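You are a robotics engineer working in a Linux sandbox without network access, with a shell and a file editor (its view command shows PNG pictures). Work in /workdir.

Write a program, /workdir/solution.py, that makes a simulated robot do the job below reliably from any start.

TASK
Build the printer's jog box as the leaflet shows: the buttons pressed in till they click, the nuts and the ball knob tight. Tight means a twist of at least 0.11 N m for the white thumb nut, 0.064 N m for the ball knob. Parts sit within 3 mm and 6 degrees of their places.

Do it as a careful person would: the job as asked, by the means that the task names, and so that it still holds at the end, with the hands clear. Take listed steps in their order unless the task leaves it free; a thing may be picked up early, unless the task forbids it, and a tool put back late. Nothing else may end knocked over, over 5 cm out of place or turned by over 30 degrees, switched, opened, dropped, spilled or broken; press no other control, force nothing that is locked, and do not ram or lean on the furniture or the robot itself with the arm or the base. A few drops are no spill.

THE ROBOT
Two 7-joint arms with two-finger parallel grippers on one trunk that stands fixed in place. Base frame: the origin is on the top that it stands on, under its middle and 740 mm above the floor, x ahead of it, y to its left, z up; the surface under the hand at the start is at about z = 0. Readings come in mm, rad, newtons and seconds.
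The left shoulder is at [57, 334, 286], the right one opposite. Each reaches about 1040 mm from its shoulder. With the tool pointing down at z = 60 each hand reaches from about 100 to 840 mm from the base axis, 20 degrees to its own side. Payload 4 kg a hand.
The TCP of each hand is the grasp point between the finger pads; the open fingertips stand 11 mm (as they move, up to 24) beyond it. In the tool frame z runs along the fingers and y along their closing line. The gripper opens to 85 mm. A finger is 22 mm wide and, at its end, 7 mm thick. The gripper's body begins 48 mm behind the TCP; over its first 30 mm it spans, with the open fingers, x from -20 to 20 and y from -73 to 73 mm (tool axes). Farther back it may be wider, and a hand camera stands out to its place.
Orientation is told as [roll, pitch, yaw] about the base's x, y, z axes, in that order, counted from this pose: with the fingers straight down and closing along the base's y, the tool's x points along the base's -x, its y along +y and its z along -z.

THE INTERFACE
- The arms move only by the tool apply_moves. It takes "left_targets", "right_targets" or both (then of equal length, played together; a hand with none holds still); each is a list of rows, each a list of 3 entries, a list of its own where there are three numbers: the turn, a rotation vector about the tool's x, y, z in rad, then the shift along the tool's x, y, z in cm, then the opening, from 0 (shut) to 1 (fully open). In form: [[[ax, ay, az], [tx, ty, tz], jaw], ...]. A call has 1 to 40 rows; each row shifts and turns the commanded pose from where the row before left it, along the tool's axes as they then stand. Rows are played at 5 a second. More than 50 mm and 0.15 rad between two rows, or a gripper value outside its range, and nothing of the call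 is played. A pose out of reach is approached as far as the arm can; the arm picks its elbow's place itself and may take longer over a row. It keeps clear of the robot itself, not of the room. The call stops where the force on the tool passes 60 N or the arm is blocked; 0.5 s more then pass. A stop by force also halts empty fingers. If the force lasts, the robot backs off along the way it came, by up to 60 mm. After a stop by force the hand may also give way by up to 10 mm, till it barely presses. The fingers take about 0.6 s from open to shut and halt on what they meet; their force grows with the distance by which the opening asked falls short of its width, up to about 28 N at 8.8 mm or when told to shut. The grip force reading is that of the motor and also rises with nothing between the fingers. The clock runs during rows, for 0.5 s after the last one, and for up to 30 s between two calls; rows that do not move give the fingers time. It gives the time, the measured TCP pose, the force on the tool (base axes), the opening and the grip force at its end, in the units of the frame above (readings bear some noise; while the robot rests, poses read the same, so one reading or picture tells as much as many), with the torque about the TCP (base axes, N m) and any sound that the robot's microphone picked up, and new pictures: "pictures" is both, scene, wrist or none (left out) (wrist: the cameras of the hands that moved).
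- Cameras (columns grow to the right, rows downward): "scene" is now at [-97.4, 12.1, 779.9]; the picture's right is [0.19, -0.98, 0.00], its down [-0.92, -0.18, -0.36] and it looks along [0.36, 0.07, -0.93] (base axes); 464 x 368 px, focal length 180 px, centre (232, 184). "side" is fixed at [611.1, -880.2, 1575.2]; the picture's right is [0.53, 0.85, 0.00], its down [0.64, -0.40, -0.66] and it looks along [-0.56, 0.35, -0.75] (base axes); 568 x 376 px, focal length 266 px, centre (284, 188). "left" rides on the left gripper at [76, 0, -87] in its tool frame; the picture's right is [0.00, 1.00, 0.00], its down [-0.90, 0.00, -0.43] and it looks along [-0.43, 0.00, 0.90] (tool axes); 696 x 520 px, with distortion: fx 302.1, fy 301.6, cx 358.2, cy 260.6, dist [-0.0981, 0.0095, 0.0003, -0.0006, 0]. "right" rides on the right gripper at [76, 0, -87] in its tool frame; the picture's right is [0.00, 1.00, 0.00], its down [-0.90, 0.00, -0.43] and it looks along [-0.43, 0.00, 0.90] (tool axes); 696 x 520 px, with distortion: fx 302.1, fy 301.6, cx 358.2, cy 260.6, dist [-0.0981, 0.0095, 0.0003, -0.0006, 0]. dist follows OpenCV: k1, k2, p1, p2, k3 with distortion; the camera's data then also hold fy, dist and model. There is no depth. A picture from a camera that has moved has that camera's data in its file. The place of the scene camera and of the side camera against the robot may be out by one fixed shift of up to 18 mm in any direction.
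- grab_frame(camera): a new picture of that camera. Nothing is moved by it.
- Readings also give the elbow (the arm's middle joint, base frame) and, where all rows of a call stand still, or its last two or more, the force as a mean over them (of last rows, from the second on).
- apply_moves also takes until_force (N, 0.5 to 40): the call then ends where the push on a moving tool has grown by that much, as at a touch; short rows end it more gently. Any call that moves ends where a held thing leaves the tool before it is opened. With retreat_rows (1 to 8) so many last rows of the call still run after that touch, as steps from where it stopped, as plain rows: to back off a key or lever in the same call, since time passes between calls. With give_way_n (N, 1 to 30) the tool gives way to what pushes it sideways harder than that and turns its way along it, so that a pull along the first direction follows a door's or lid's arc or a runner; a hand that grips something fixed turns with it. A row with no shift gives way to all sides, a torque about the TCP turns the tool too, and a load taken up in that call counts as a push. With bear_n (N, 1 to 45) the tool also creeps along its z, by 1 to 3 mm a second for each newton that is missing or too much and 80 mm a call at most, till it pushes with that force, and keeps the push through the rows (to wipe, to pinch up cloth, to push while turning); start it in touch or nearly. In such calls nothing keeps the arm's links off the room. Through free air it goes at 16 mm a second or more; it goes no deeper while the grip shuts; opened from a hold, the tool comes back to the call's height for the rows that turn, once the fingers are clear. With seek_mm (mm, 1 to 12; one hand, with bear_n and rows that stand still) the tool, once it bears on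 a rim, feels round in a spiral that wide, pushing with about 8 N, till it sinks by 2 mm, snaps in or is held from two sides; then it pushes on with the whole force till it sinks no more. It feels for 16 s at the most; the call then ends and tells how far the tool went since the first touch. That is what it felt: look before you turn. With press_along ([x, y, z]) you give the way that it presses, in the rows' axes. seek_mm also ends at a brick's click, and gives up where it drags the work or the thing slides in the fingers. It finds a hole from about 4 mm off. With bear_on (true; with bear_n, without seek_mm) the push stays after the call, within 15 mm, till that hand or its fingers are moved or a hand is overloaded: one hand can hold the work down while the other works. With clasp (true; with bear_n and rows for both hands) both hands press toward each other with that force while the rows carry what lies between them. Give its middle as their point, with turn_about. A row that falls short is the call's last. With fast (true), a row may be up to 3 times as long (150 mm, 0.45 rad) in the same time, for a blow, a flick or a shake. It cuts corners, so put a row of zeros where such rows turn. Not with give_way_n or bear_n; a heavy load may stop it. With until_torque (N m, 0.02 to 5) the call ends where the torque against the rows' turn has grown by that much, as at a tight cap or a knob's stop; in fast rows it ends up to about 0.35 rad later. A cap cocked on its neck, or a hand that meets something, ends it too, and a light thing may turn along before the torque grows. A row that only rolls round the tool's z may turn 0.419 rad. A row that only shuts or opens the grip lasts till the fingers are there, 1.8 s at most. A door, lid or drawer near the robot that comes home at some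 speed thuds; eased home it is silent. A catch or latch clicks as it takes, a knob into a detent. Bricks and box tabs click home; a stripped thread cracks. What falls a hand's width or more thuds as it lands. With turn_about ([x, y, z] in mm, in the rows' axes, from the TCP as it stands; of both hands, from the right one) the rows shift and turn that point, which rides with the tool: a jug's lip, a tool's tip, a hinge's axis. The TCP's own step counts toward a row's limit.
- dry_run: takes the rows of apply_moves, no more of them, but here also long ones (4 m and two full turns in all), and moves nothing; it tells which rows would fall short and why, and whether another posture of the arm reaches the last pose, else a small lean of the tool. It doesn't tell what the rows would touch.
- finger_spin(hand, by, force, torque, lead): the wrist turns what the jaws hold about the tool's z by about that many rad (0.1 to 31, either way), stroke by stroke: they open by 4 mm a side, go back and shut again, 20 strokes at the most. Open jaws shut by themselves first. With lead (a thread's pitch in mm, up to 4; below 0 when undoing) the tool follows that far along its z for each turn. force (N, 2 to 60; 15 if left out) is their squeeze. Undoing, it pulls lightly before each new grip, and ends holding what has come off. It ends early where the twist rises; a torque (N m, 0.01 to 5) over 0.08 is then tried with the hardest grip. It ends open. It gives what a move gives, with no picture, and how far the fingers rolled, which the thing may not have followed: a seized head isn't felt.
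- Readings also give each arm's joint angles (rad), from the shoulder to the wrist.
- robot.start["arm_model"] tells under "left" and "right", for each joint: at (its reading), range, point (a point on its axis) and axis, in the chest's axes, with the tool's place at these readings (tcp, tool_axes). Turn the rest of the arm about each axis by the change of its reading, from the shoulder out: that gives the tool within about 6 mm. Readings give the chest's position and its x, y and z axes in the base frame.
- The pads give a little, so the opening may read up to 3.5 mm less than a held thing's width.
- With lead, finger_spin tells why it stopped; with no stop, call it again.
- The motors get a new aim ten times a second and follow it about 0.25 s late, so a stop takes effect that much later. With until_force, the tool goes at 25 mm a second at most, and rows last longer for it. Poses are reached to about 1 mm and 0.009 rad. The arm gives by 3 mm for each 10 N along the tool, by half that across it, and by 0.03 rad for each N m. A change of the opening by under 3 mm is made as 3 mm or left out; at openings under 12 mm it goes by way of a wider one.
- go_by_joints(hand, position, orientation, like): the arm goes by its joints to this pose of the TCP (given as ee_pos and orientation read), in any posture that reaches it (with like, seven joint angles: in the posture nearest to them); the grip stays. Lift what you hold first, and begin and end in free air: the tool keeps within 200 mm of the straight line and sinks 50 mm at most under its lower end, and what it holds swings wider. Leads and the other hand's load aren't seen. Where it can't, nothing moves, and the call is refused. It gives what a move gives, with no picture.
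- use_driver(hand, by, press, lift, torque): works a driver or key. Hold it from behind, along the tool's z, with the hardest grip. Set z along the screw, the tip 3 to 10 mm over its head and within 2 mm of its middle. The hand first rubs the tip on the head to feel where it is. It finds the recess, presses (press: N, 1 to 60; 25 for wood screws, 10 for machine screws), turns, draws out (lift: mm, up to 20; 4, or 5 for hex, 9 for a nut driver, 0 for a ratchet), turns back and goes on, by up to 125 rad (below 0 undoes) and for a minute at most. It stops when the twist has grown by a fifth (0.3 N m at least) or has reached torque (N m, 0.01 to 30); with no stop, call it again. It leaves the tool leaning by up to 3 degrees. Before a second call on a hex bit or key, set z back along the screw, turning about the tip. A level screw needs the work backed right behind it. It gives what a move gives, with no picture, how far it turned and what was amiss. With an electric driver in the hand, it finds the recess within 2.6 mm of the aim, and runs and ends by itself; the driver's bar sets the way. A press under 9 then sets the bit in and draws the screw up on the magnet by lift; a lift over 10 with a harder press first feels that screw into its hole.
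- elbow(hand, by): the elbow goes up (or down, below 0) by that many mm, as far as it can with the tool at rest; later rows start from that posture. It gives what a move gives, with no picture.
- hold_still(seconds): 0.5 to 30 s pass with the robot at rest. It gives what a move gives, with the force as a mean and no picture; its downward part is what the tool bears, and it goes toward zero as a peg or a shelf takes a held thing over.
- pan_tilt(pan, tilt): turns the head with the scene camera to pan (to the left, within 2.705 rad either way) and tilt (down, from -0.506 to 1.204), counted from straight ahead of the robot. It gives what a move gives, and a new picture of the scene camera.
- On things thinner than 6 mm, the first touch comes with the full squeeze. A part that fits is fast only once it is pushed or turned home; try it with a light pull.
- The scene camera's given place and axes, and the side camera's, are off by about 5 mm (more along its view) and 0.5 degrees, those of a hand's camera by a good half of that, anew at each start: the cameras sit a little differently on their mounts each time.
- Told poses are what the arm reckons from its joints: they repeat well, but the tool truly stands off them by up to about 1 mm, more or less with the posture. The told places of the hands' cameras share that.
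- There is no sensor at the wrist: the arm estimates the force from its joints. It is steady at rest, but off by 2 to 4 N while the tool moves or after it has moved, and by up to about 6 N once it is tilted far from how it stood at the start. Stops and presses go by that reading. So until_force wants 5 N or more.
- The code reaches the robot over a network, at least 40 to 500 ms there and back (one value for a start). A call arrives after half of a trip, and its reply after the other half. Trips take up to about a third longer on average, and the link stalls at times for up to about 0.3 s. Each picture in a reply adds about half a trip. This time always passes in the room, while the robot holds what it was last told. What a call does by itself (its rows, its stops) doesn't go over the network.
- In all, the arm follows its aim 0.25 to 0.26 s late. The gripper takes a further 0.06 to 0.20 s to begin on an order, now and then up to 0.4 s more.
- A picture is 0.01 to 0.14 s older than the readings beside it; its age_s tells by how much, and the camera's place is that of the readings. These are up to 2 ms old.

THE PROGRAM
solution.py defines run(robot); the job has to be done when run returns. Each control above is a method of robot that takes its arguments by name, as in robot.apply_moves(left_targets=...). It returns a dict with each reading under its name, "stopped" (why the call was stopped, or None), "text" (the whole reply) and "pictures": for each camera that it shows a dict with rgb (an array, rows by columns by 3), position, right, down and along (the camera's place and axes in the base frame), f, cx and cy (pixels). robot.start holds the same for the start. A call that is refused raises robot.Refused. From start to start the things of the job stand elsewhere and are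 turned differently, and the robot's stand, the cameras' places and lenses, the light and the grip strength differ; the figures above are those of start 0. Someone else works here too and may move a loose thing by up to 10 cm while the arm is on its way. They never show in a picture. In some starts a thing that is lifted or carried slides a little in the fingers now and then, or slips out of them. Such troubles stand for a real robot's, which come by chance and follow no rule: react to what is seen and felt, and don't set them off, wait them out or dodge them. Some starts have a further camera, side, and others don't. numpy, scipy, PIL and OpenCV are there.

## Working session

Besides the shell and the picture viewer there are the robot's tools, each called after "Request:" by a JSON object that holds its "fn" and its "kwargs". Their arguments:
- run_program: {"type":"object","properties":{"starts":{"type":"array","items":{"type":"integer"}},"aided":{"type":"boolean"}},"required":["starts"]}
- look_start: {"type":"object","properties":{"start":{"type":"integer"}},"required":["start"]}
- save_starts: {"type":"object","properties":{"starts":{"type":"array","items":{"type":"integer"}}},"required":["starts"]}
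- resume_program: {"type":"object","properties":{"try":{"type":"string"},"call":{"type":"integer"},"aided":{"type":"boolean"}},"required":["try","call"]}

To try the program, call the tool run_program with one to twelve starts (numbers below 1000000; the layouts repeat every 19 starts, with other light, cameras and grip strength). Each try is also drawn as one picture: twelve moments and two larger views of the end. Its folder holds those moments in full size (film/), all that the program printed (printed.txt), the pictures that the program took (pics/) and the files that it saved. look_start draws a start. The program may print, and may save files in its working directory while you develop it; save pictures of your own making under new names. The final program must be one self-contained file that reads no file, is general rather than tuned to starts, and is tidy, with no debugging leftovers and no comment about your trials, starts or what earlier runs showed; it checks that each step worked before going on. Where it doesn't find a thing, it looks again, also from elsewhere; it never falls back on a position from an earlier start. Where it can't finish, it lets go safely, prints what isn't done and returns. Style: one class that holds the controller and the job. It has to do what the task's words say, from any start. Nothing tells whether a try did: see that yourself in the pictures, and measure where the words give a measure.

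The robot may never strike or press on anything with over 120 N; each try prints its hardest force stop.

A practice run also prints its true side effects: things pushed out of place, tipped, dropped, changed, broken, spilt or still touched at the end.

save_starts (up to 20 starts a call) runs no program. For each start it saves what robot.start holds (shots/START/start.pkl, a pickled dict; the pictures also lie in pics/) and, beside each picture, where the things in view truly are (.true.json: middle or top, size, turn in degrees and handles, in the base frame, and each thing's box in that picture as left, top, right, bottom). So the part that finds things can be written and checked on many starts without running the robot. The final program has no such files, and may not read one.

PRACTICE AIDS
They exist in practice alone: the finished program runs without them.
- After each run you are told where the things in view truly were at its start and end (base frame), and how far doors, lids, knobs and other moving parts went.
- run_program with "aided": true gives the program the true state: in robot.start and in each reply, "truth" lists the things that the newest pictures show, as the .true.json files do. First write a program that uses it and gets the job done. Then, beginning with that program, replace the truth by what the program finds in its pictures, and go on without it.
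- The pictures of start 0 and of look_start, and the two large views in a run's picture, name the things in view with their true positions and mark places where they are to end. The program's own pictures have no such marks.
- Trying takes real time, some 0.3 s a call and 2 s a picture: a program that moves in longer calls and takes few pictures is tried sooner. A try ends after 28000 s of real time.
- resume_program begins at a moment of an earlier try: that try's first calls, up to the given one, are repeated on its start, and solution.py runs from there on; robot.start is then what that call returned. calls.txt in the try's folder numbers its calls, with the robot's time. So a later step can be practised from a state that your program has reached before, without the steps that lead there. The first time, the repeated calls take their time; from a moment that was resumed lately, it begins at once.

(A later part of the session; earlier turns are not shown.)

```bash
cd /workdir; ls -l --time-style=full-iso runs/*/s0l.pkl runs/*/s3r.pkl | awk '{print $7,$9}' | sort; cat runs/*_start{1,2,3}/printed.txt
```

```text
00:37:22.322874622 runs/007_start6/s0l.pkl
00:37:22.918288870 runs/007_start2/s0l.pkl
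00:37:23.052067869 runs/007_start3/s0l.pkl
00:37:23.727576586 runs/007_start1/s0l.pkl
00:37:36.766402955 runs/007_start1/s3r.pkl
00:37:39.810415431 runs/007_start6/s3r.pkl
00:37:40.720478367 runs/007_start2/s3r.pkl
00:37:43.384401166 runs/007_start3/s3r.pkl
00:37:49.735762291 runs/007_start7/s0l.pkl
00:37:49.901751798 runs/007_start5/s0l.pkl
00:37:51.070499420 runs/007_start8/s0l.pkl
00:37:51.715577081 runs/007_start4/s0l.pkl
00:38:05.302121316 runs/007_start5/s3r.pkl
00:38:05.749045703 runs/007_start7/s3r.pkl
00:38:07.912140666 runs/007_start8/s3r.pkl
00:38:07.942372311 runs/007_start4/s3r.pkl
s0 2.7 [0.969, 0.344, 0.958, 1.773, -0.302, 1.182, -3.063] [0.246, 0.283, -0.103, 1.717, 0.031, 1.143, 2.784]
short None left [26.9 -6.6 -0.8] None
short None right [23.8  5.7 -0.4] None
None 5.4 [1.072, 1.241, 2.351, 2.016, -0.866, 2.049, -3.06] [0.375, 0.079, 0.042, 1.976, -0.009, 1.086, 1.58]
short s1 left [94.6 83.2 -0.8] None
short s1 right [ 81.6 -46.4  -0.3] None
s1 6.2 [1.073, 1.237, 2.351, 2.019, -0.859, 2.049, -3.058] [0.41, 0.063, 0.019, 1.993, 0.012, 1.089, 1.47]
short s2 left [ 53.  -44.3  -2. ] None
short s2 right [37.4 39.2 -0.4] None
s2 7.4 [1.073, 1.241, 2.361, 2.032, -0.855, 2.042, -3.061] [0.414, 0.058, 0.026, 2.0, 0.019, 1.098, 1.285]
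short s3 left [  51.6 -141.2   -2.4] None
short s3 right [-39.3 102.1  -0.3] None
s3 8.5 [1.066, 1.241, 2.365, 2.039, -0.85, 2.04, -3.068] [0.401, 0.072, 0.047, 1.984, 0.01, 1.119, 1.129]
s0 1.8 [-0.438, 0.419, -0.97, 1.724, 0.37, 1.196, 2.51] [-0.134, 0.342, -0.618, 1.707, 0.213, 1.161, 2.601]
None 5.5 [-0.456, 0.024, -0.717, 2.039, 0.024, 1.08, 1.3] [-0.054, 0.037, -0.412, 2.023, 0.014, 1.086, 1.208]
s1 7.3 [-0.182, 0.035, -0.948, 2.042, 0.106, 1.15, 0.756] [0.162, 0.019, -0.604, 2.047, 0.094, 1.152, 0.761]
s2 10.8 [-0.473, 0.007, -0.578, 2.058, -0.005, 1.178, -0.061] [-0.073, 0.017, -0.323, 2.047, -0.021, 1.178, -0.199]
s3 14.2 [-0.707, 0.054, -0.274, 2.026, -0.124, 1.218, -0.674] [-0.23, 0.147, -0.054, 1.918, -0.192, 1.159, -1.1]
s0 2.2 [0.119, 0.269, -0.175, 1.744, 0.052, 1.134, 2.831] [-0.162, 0.351, -0.656, 1.705, 0.23, 1.164, 2.585]
None 6.6 [0.204, 0.002, -0.045, 2.058, 0.0, 1.079, 1.323] [-0.084, 0.037, -0.447, 2.023, 0.021, 1.082, 1.201]
s1 8.8 [0.452, 0.012, -0.309, 2.053, 0.084, 1.15, 0.773] [0.127, 0.021, -0.63, 2.047, 0.091, 1.148, 0.771]
s2 13.1 [0.115, -0.009, 0.007, 2.073, -0.009, 1.18, -0.063] [-0.098, 0.019, -0.353, 2.046, -0.017, 1.176, -0.206]
s3 17.3 [-0.173, 0.04, 0.293, 2.044, -0.15, 1.223, -0.628] [-0.255, 0.148, -0.08, 1.916, -0.19, 1.159, -1.096]
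```

```bash
cd /workdir; ls; ls src dev runs
```

```text
dev
pics
runs
shots
solution.py
src
start0
dev:
base.py
e1.py
e2.py
e3.py
e4.py
e5.py
e6.py
m1.py
m2.py
m3.py
m4.py
mont.py
v0.py
vis.py

runs:
002_start0
003_start0
004_start0
005_start0
006_start0
007_start1
007_start2
007_start3
007_start4
007_start5
007_start6
007_start7
007_start8

src:
a_geometry.py
c_fitting.py
```

```bash
cd /workdir; cat src/a_geometry.py; cat src/c_fitting.py
```

```text
"""Builds the printer's jog box with two arms and their hand cameras.

Lengths are in mm and angles in rad. A pose is a 4 x 4 matrix in the base frame.
"""
import itertools
from types import SimpleNamespace as Record

import cv2
import numpy as np
from scipy.spatial.transform import Rotation

X, Y, Z = np.eye(3)


# ---------------------------------------------------------------- poses

def frame(position=(0, 0, 0), axes=np.eye(3)):
    pose = np.eye(4)
    pose[:3, :3], pose[:3, 3] = axes, position
    return pose


def turn(vector):
    return Rotation.from_rotvec(vector).as_matrix()


def turn_between(before, after):
    """Rotation vector, in base axes, from one set of axes to another."""
    return Rotation.from_matrix(after[:3, :3] @ before[:3, :3].T).as_rotvec()


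def carry(pose, points):
    return np.asarray(points, float) @ pose[:3, :3].T + pose[:3, 3]


def nudge(pose, shift=(0, 0, 0), spin=(0, 0, 0)):
    """The pose shifted, and turned about its own origin, in base axes."""
    return frame(pose[:3, 3] + shift, turn(spin) @ pose[:3, :3])


def invert(pose):
    return frame(-pose[:3, :3].T @ pose[:3, 3], pose[:3, :3].T)


def norm(vectors):
    return np.linalg.norm(vectors, axis=-1)


def unit(vectors):
    return vectors / np.maximum(norm(vectors), 1e-9)[..., None]


def wrap(angle, period=2 * np.pi):
    return (angle + period / 2) % period - period / 2


def heading(vector):
    return np.arctan2(vector[1], vector[0])


def angle_between(a, b):
    return np.arccos(np.clip(unit(a) @ unit(b), -1, 1))


def swing(a, b):
    """Shortest rotation vector that takes direction a to direction b."""
    axis = np.cross(a, b)
    return unit(axis if norm(axis) > 1e-9 else np.cross(a, [0.6, 0.8, 0.1])) * angle_between(a, b)


# ---------------------------------------------------------------- shapes

def loft(rings, paint, at=(0, 0, 0), drawn=True):
    """A convex solid through stacked, anticlockwise rings of points."""
    rings = np.asarray(rings, float) + at
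    ahead = np.roll(rings, -1, axis=1)
    sides = unit(np.cross(ahead[1:] - rings[:-1], rings[1:] - ahead[:-1]))
    cap = np.broadcast_to(Z, rings[:1].shape)
    faces = np.concatenate([-cap, sides, cap])
    edges = [np.concatenate([a.reshape(-1, 3), b.reshape(-1, 3)]) for a, b in (
        (rings, rings[:-1]), (ahead, rings[1:]),
        (faces[:-1], sides), (faces[1:], np.roll(sides, 1, axis=1)))]
    normals = np.concatenate([[-Z, Z], sides.reshape(-1, 3)])
    anchors = np.concatenate([[rings[0, 0], rings[-1, 0]], rings[:-1].reshape(-1, 3)])
    return Record(edges=np.stack(edges, 1)[:len(edges[0]) * drawn], paint=paint,
                  planes=np.c_[normals, -(normals * anchors).sum(1)], corners=rings.reshape(-1, 3))


def circle(radius, z, count=32):
    angles = np.arange(count) * 2 * np.pi / count
    return np.c_[radius * np.cos(angles), radius * np.sin(angles), np.full(count, z)]


def oblong(half_x, half_y, z, radius=0.0):
    if not radius:
        return np.array([[half_x, half_y, z], [-half_x, half_y, z], [-half_x, -half_y, z], [half_x, -half_y, z]])
    angles = (np.arange(4)[:, None] + np.linspace(0, 1, 4)) * np.pi / 2
    arcs = radius * np.stack([np.cos(angles), np.sin(angles), 0 * angles], -1)
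    return (oblong(half_x - radius, half_y - radius, z)[:, None] + arcs).reshape(-1, 3)


def lathe(profile, paint, at=(0, 0, 0), count=32):
    return loft([circle(radius, z, count) for radius, z in profile], paint, at)


def block(half_x, half_y, low, high, paint, at=(0, 0, 0), drawn=True):
    return loft([oblong(half_x, half_y, low), oblong(half_x, half_y, high)], paint, at, drawn)


def pillow(half_x, half_y, low, high, radius, paint, at=(0, 0, 0)):
    """A block with all its edges rounded."""
    steps = [(radius * (1 - np.sin(a)), radius * (1 - np.cos(a))) for a in np.linspace(0.2, np.pi / 2, 4)]
    levels = [(d, low + h) for d, h in steps] + [(d, high - h) for d, h in steps[::-1]]
    return loft([oblong(half_x - d, half_y - d, z, radius - d) for d, z in levels], paint, at)


def mark(ring, at=(0, 0, 0), facing=Z):
    """A closed line on a flat face."""
    ring = ring + at
    normal = np.broadcast_to(facing, ring.shape)
    return np.stack([ring, np.roll(ring, -1, axis=0), normal, normal], 1)


def shape(solids, marks=()):
    """Edges are stored as rows of: start, end, and the normals of the two faces that meet there."""
    edges = np.concatenate([solid.edges for solid in solids] + list(marks))
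    bend = (edges[:, 2] * edges[:, 3]).sum(1)
    painted = np.arange(len(edges)) >= len(edges) - sum(map(len, marks))
    return Record(solids=solids, edges=edges, sharp=(bend < 0.75) | painted,
                  corners=np.concatenate([solid.corners for solid in solids]))


def ray_depths(solids, starts, ways, inset=0.0):
    """For each solid and ray, where the ray enters and leaves it; it misses if it leaves first."""
    enter, leave = [], []
    for solid in solids:
        height = starts @ solid.planes[:, :3].T + solid.planes[:, 3] + inset
        slope = ways @ solid.planes[:, :3].T
        cross = -height / np.where(abs(slope) < 1e-9, 1e-9, slope)
        enter.append(np.where(slope < -1e-9, cross, -np.inf).max(1))
        leave.append(np.where(slope >= -1e-9, cross, np.inf).min(1))
    return np.array(enter), np.array(leave)


# ---------------------------------------------------------------- fitting shapes to pictures

def project(view, points):
    local = (points - view.pose[:3, 3]) @ view.pose[:3, :3]
    flat = np.clip(local[..., :2] / np.maximum(local[..., 2:], 1.0), -1.6, 1.6)
    x, y = flat[..., 0], flat[..., 1]
    k1, k2, p1, p2, k3 = view.dist
    r = x * x + y * y
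    radial = 1 + r * (k1 + r * (k2 + r * k3))
    bent = np.stack([x * radial + 2 * p1 * x * y + p2 * (r + 2 * x * x),
                     y * radial + p1 * (r + 2 * y * y) + 2 * p2 * x * y], -1)
    return bent * view.focal + view.centre


def rays(view, pixels):
    matrix = np.array([[view.focal[0], 0, view.centre[0]], [0, view.focal[1], view.centre[1]], [0, 0, 1]])
    flat = cv2.undistortPoints(np.reshape(pixels, (-1, 1, 2)).astype(float), matrix, view.dist)[:, 0]
    return unit(np.c_[flat, np.ones(len(flat))] @ view.pose[:3, :3].T)


def sample(image, pixels):
    """Values of an image at any array of pixel places; 0 outside it."""
    flat = pixels.reshape(-1, 2).astype(np.float32)
    grid = np.concatenate([flat, np.zeros((256 - len(flat) % 256, 2), np.float32)]).reshape(-1, 256, 2)
    values = cv2.remap(image, grid, None, cv2.INTER_LINEAR)
    return values.reshape(-1, *image.shape[2:])[:len(flat)].reshape(*pixels.shape[:-1], *image.shape[2:])


def edge_points(body, pose, which, part):
    start, end = body.edges[which, 0], body.edges[which, 1]
    return carry(pose, start + (end - start) * part[:, None])


def contour(body, pose, view, most=260):
    """Points on the edges of a body that show in a view, with their outward normals in the picture."""
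    eye = carry(invert(pose), view.pose[:3, 3])
    start, end, one, other = body.edges.transpose(1, 0, 2)
    sight = eye - start
    front = (one * sight).sum(1) > 0, (other * sight).sum(1) > 0
    shown = (front[0] != front[1]) | (body.sharp & front[0])
    length = shown * norm(np.cross(end - start, unit(sight))) / norm(sight) * view.focal[0]
    total = np.cumsum(length)
    stops = np.arange(0.7, total[-1], max(1.5, total[-1] / most))
    which = np.searchsorted(total, stops)
    part = 1 - (total[which] - stops) / length[which]
    local = edge_points(body, np.eye(4), which, part)
    sight = unit(eye - local)
    outward = unit(np.cross((end - start)[which], sight))
    outward *= np.where((outward * (one + other)[which]).sum(1) < 0, -1, 1)[:, None]
    enter, leave = ray_depths(body.solids, local, sight, inset=0.1)
    seen = ~((enter < leave) & (leave > 0)).any(0)
    enter, leave = ray_depths(body.solids, local + 0.5 * outward, sight)
    outer = ~(enter < leave).any(0)
    points = carry(pose, local)
    pixels = project(view, points)
    tangent = unit(project(view, carry(pose, local + 0.1 * unit(end - start)[which])) - pixels)
    normal = tangent[:, ::-1] * [1, -1]
    aside = project(view, carry(pose, local + outward)) - pixels
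    normal *= np.where((normal * aside).sum(1) < 0, -1, 1)[:, None]
    due = int(seen.sum())
    seen &= sample(view.clear, pixels) > 0.99
    for blocker, blocker_pose in view.blockers:
        if blocker is not body:
            behind = carry(invert(blocker_pose), points)
            way = unit(carry(invert(blocker_pose), view.pose[:3, 3]) - behind)
            enter, leave = ray_depths(blocker.solids, behind, way, inset=0.1)
            seen &= ~((enter < leave) & (leave > 1.5)).any(0)
    return Record(which=which[seen], part=part[seen], pixels=pixels[seen], normal=normal[seen],
                  outer=outer[seen], due=due)


def edge_profiles(view, line, reach):
    """Strength of the picture's edges along each normal, at half-pixel steps."""
    steps = np.arange(-reach - 1.5, reach + 1.6, 0.5)
    tangent = line.normal[:, ::-1] * [1, -1]
    places = line.pixels[:, None] + steps[:, None] * line.normal[:, None]
    colour = sum(sample(view.tones, places + side * tangent[:, None]) for side in (-1.2, 0, 1.2)) / 3
    return steps[1:-1], norm(colour[:, 2:] - colour[:, :-2])


def nearest_edges(view, line, reach):
    """Offset to the likeliest edge along each normal, and a weight for it."""
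    steps, strength = edge_profiles(view, line, reach)
    left, middle, right = strength[:, :-2], strength[:, 1:-1], strength[:, 2:]
    merit = (middle >= left) * (middle > right) * np.minimum(middle, 0.1 + 0.2 * middle)
    merit *= np.exp(-0.5 * (steps[1:-1] / (0.6 * reach)) ** 2)
    best = np.arange(len(merit)), merit.argmax(1)
    left, middle, right = left[best], middle[best], right[best]
    offset = steps[1:-1][best[1]] + 0.25 * (right - left) / np.maximum(2 * middle - left - right, 1e-6)
    weight = (merit[best] > 0) * middle ** 2 / (middle ** 2 + 0.05 ** 2)
    return np.where(weight > 0, offset, 0), weight


def fit(scene, spread, reaches, start=None, most=260):
    """Finds the numbers for which the edges of scene(numbers) lie on those in the pictures.

    scene gives a list of (body, pose, view); spread is how far each number may be from zero.
    """
    spread = np.asarray(spread, float)
    numbers = np.zeros(len(spread)) if start is None else np.array(start, float)
    for reach in reaches:
        items = scene(numbers)
        lines = [contour(*item, most) for item in items]
        found = [nearest_edges(item[2], line, reach) for item, line in zip(items, lines)]
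        offset, weight = (np.concatenate(column) for column in zip(*found))
        weight *= np.concatenate([np.where(line.outer, 1.0, 0.6) for line in lines])
        slopes = []
        for step in np.diag(spread * 1e-3):
            moved = [project(view, edge_points(body, pose, line.which, line.part)) - line.pixels
                     for (body, pose, view), line in zip(scene(numbers + step), lines)]
            slopes.append(np.concatenate([(m * line.normal).sum(1) for m, line in zip(moved, lines)]) * 1e3)
        slopes, change = np.array(slopes).T, np.zeros(len(spread))
        for _ in range(5):
            trust = 0.5 * weight / (1 + ((offset - slopes @ change) / (0.3 * reach)) ** 2) ** 2
            change = np.linalg.solve(slopes.T * trust @ slopes + np.eye(len(spread)),
                                     slopes.T @ (trust * offset) - numbers / spread)
        numbers += change * spread
    return numbers
```

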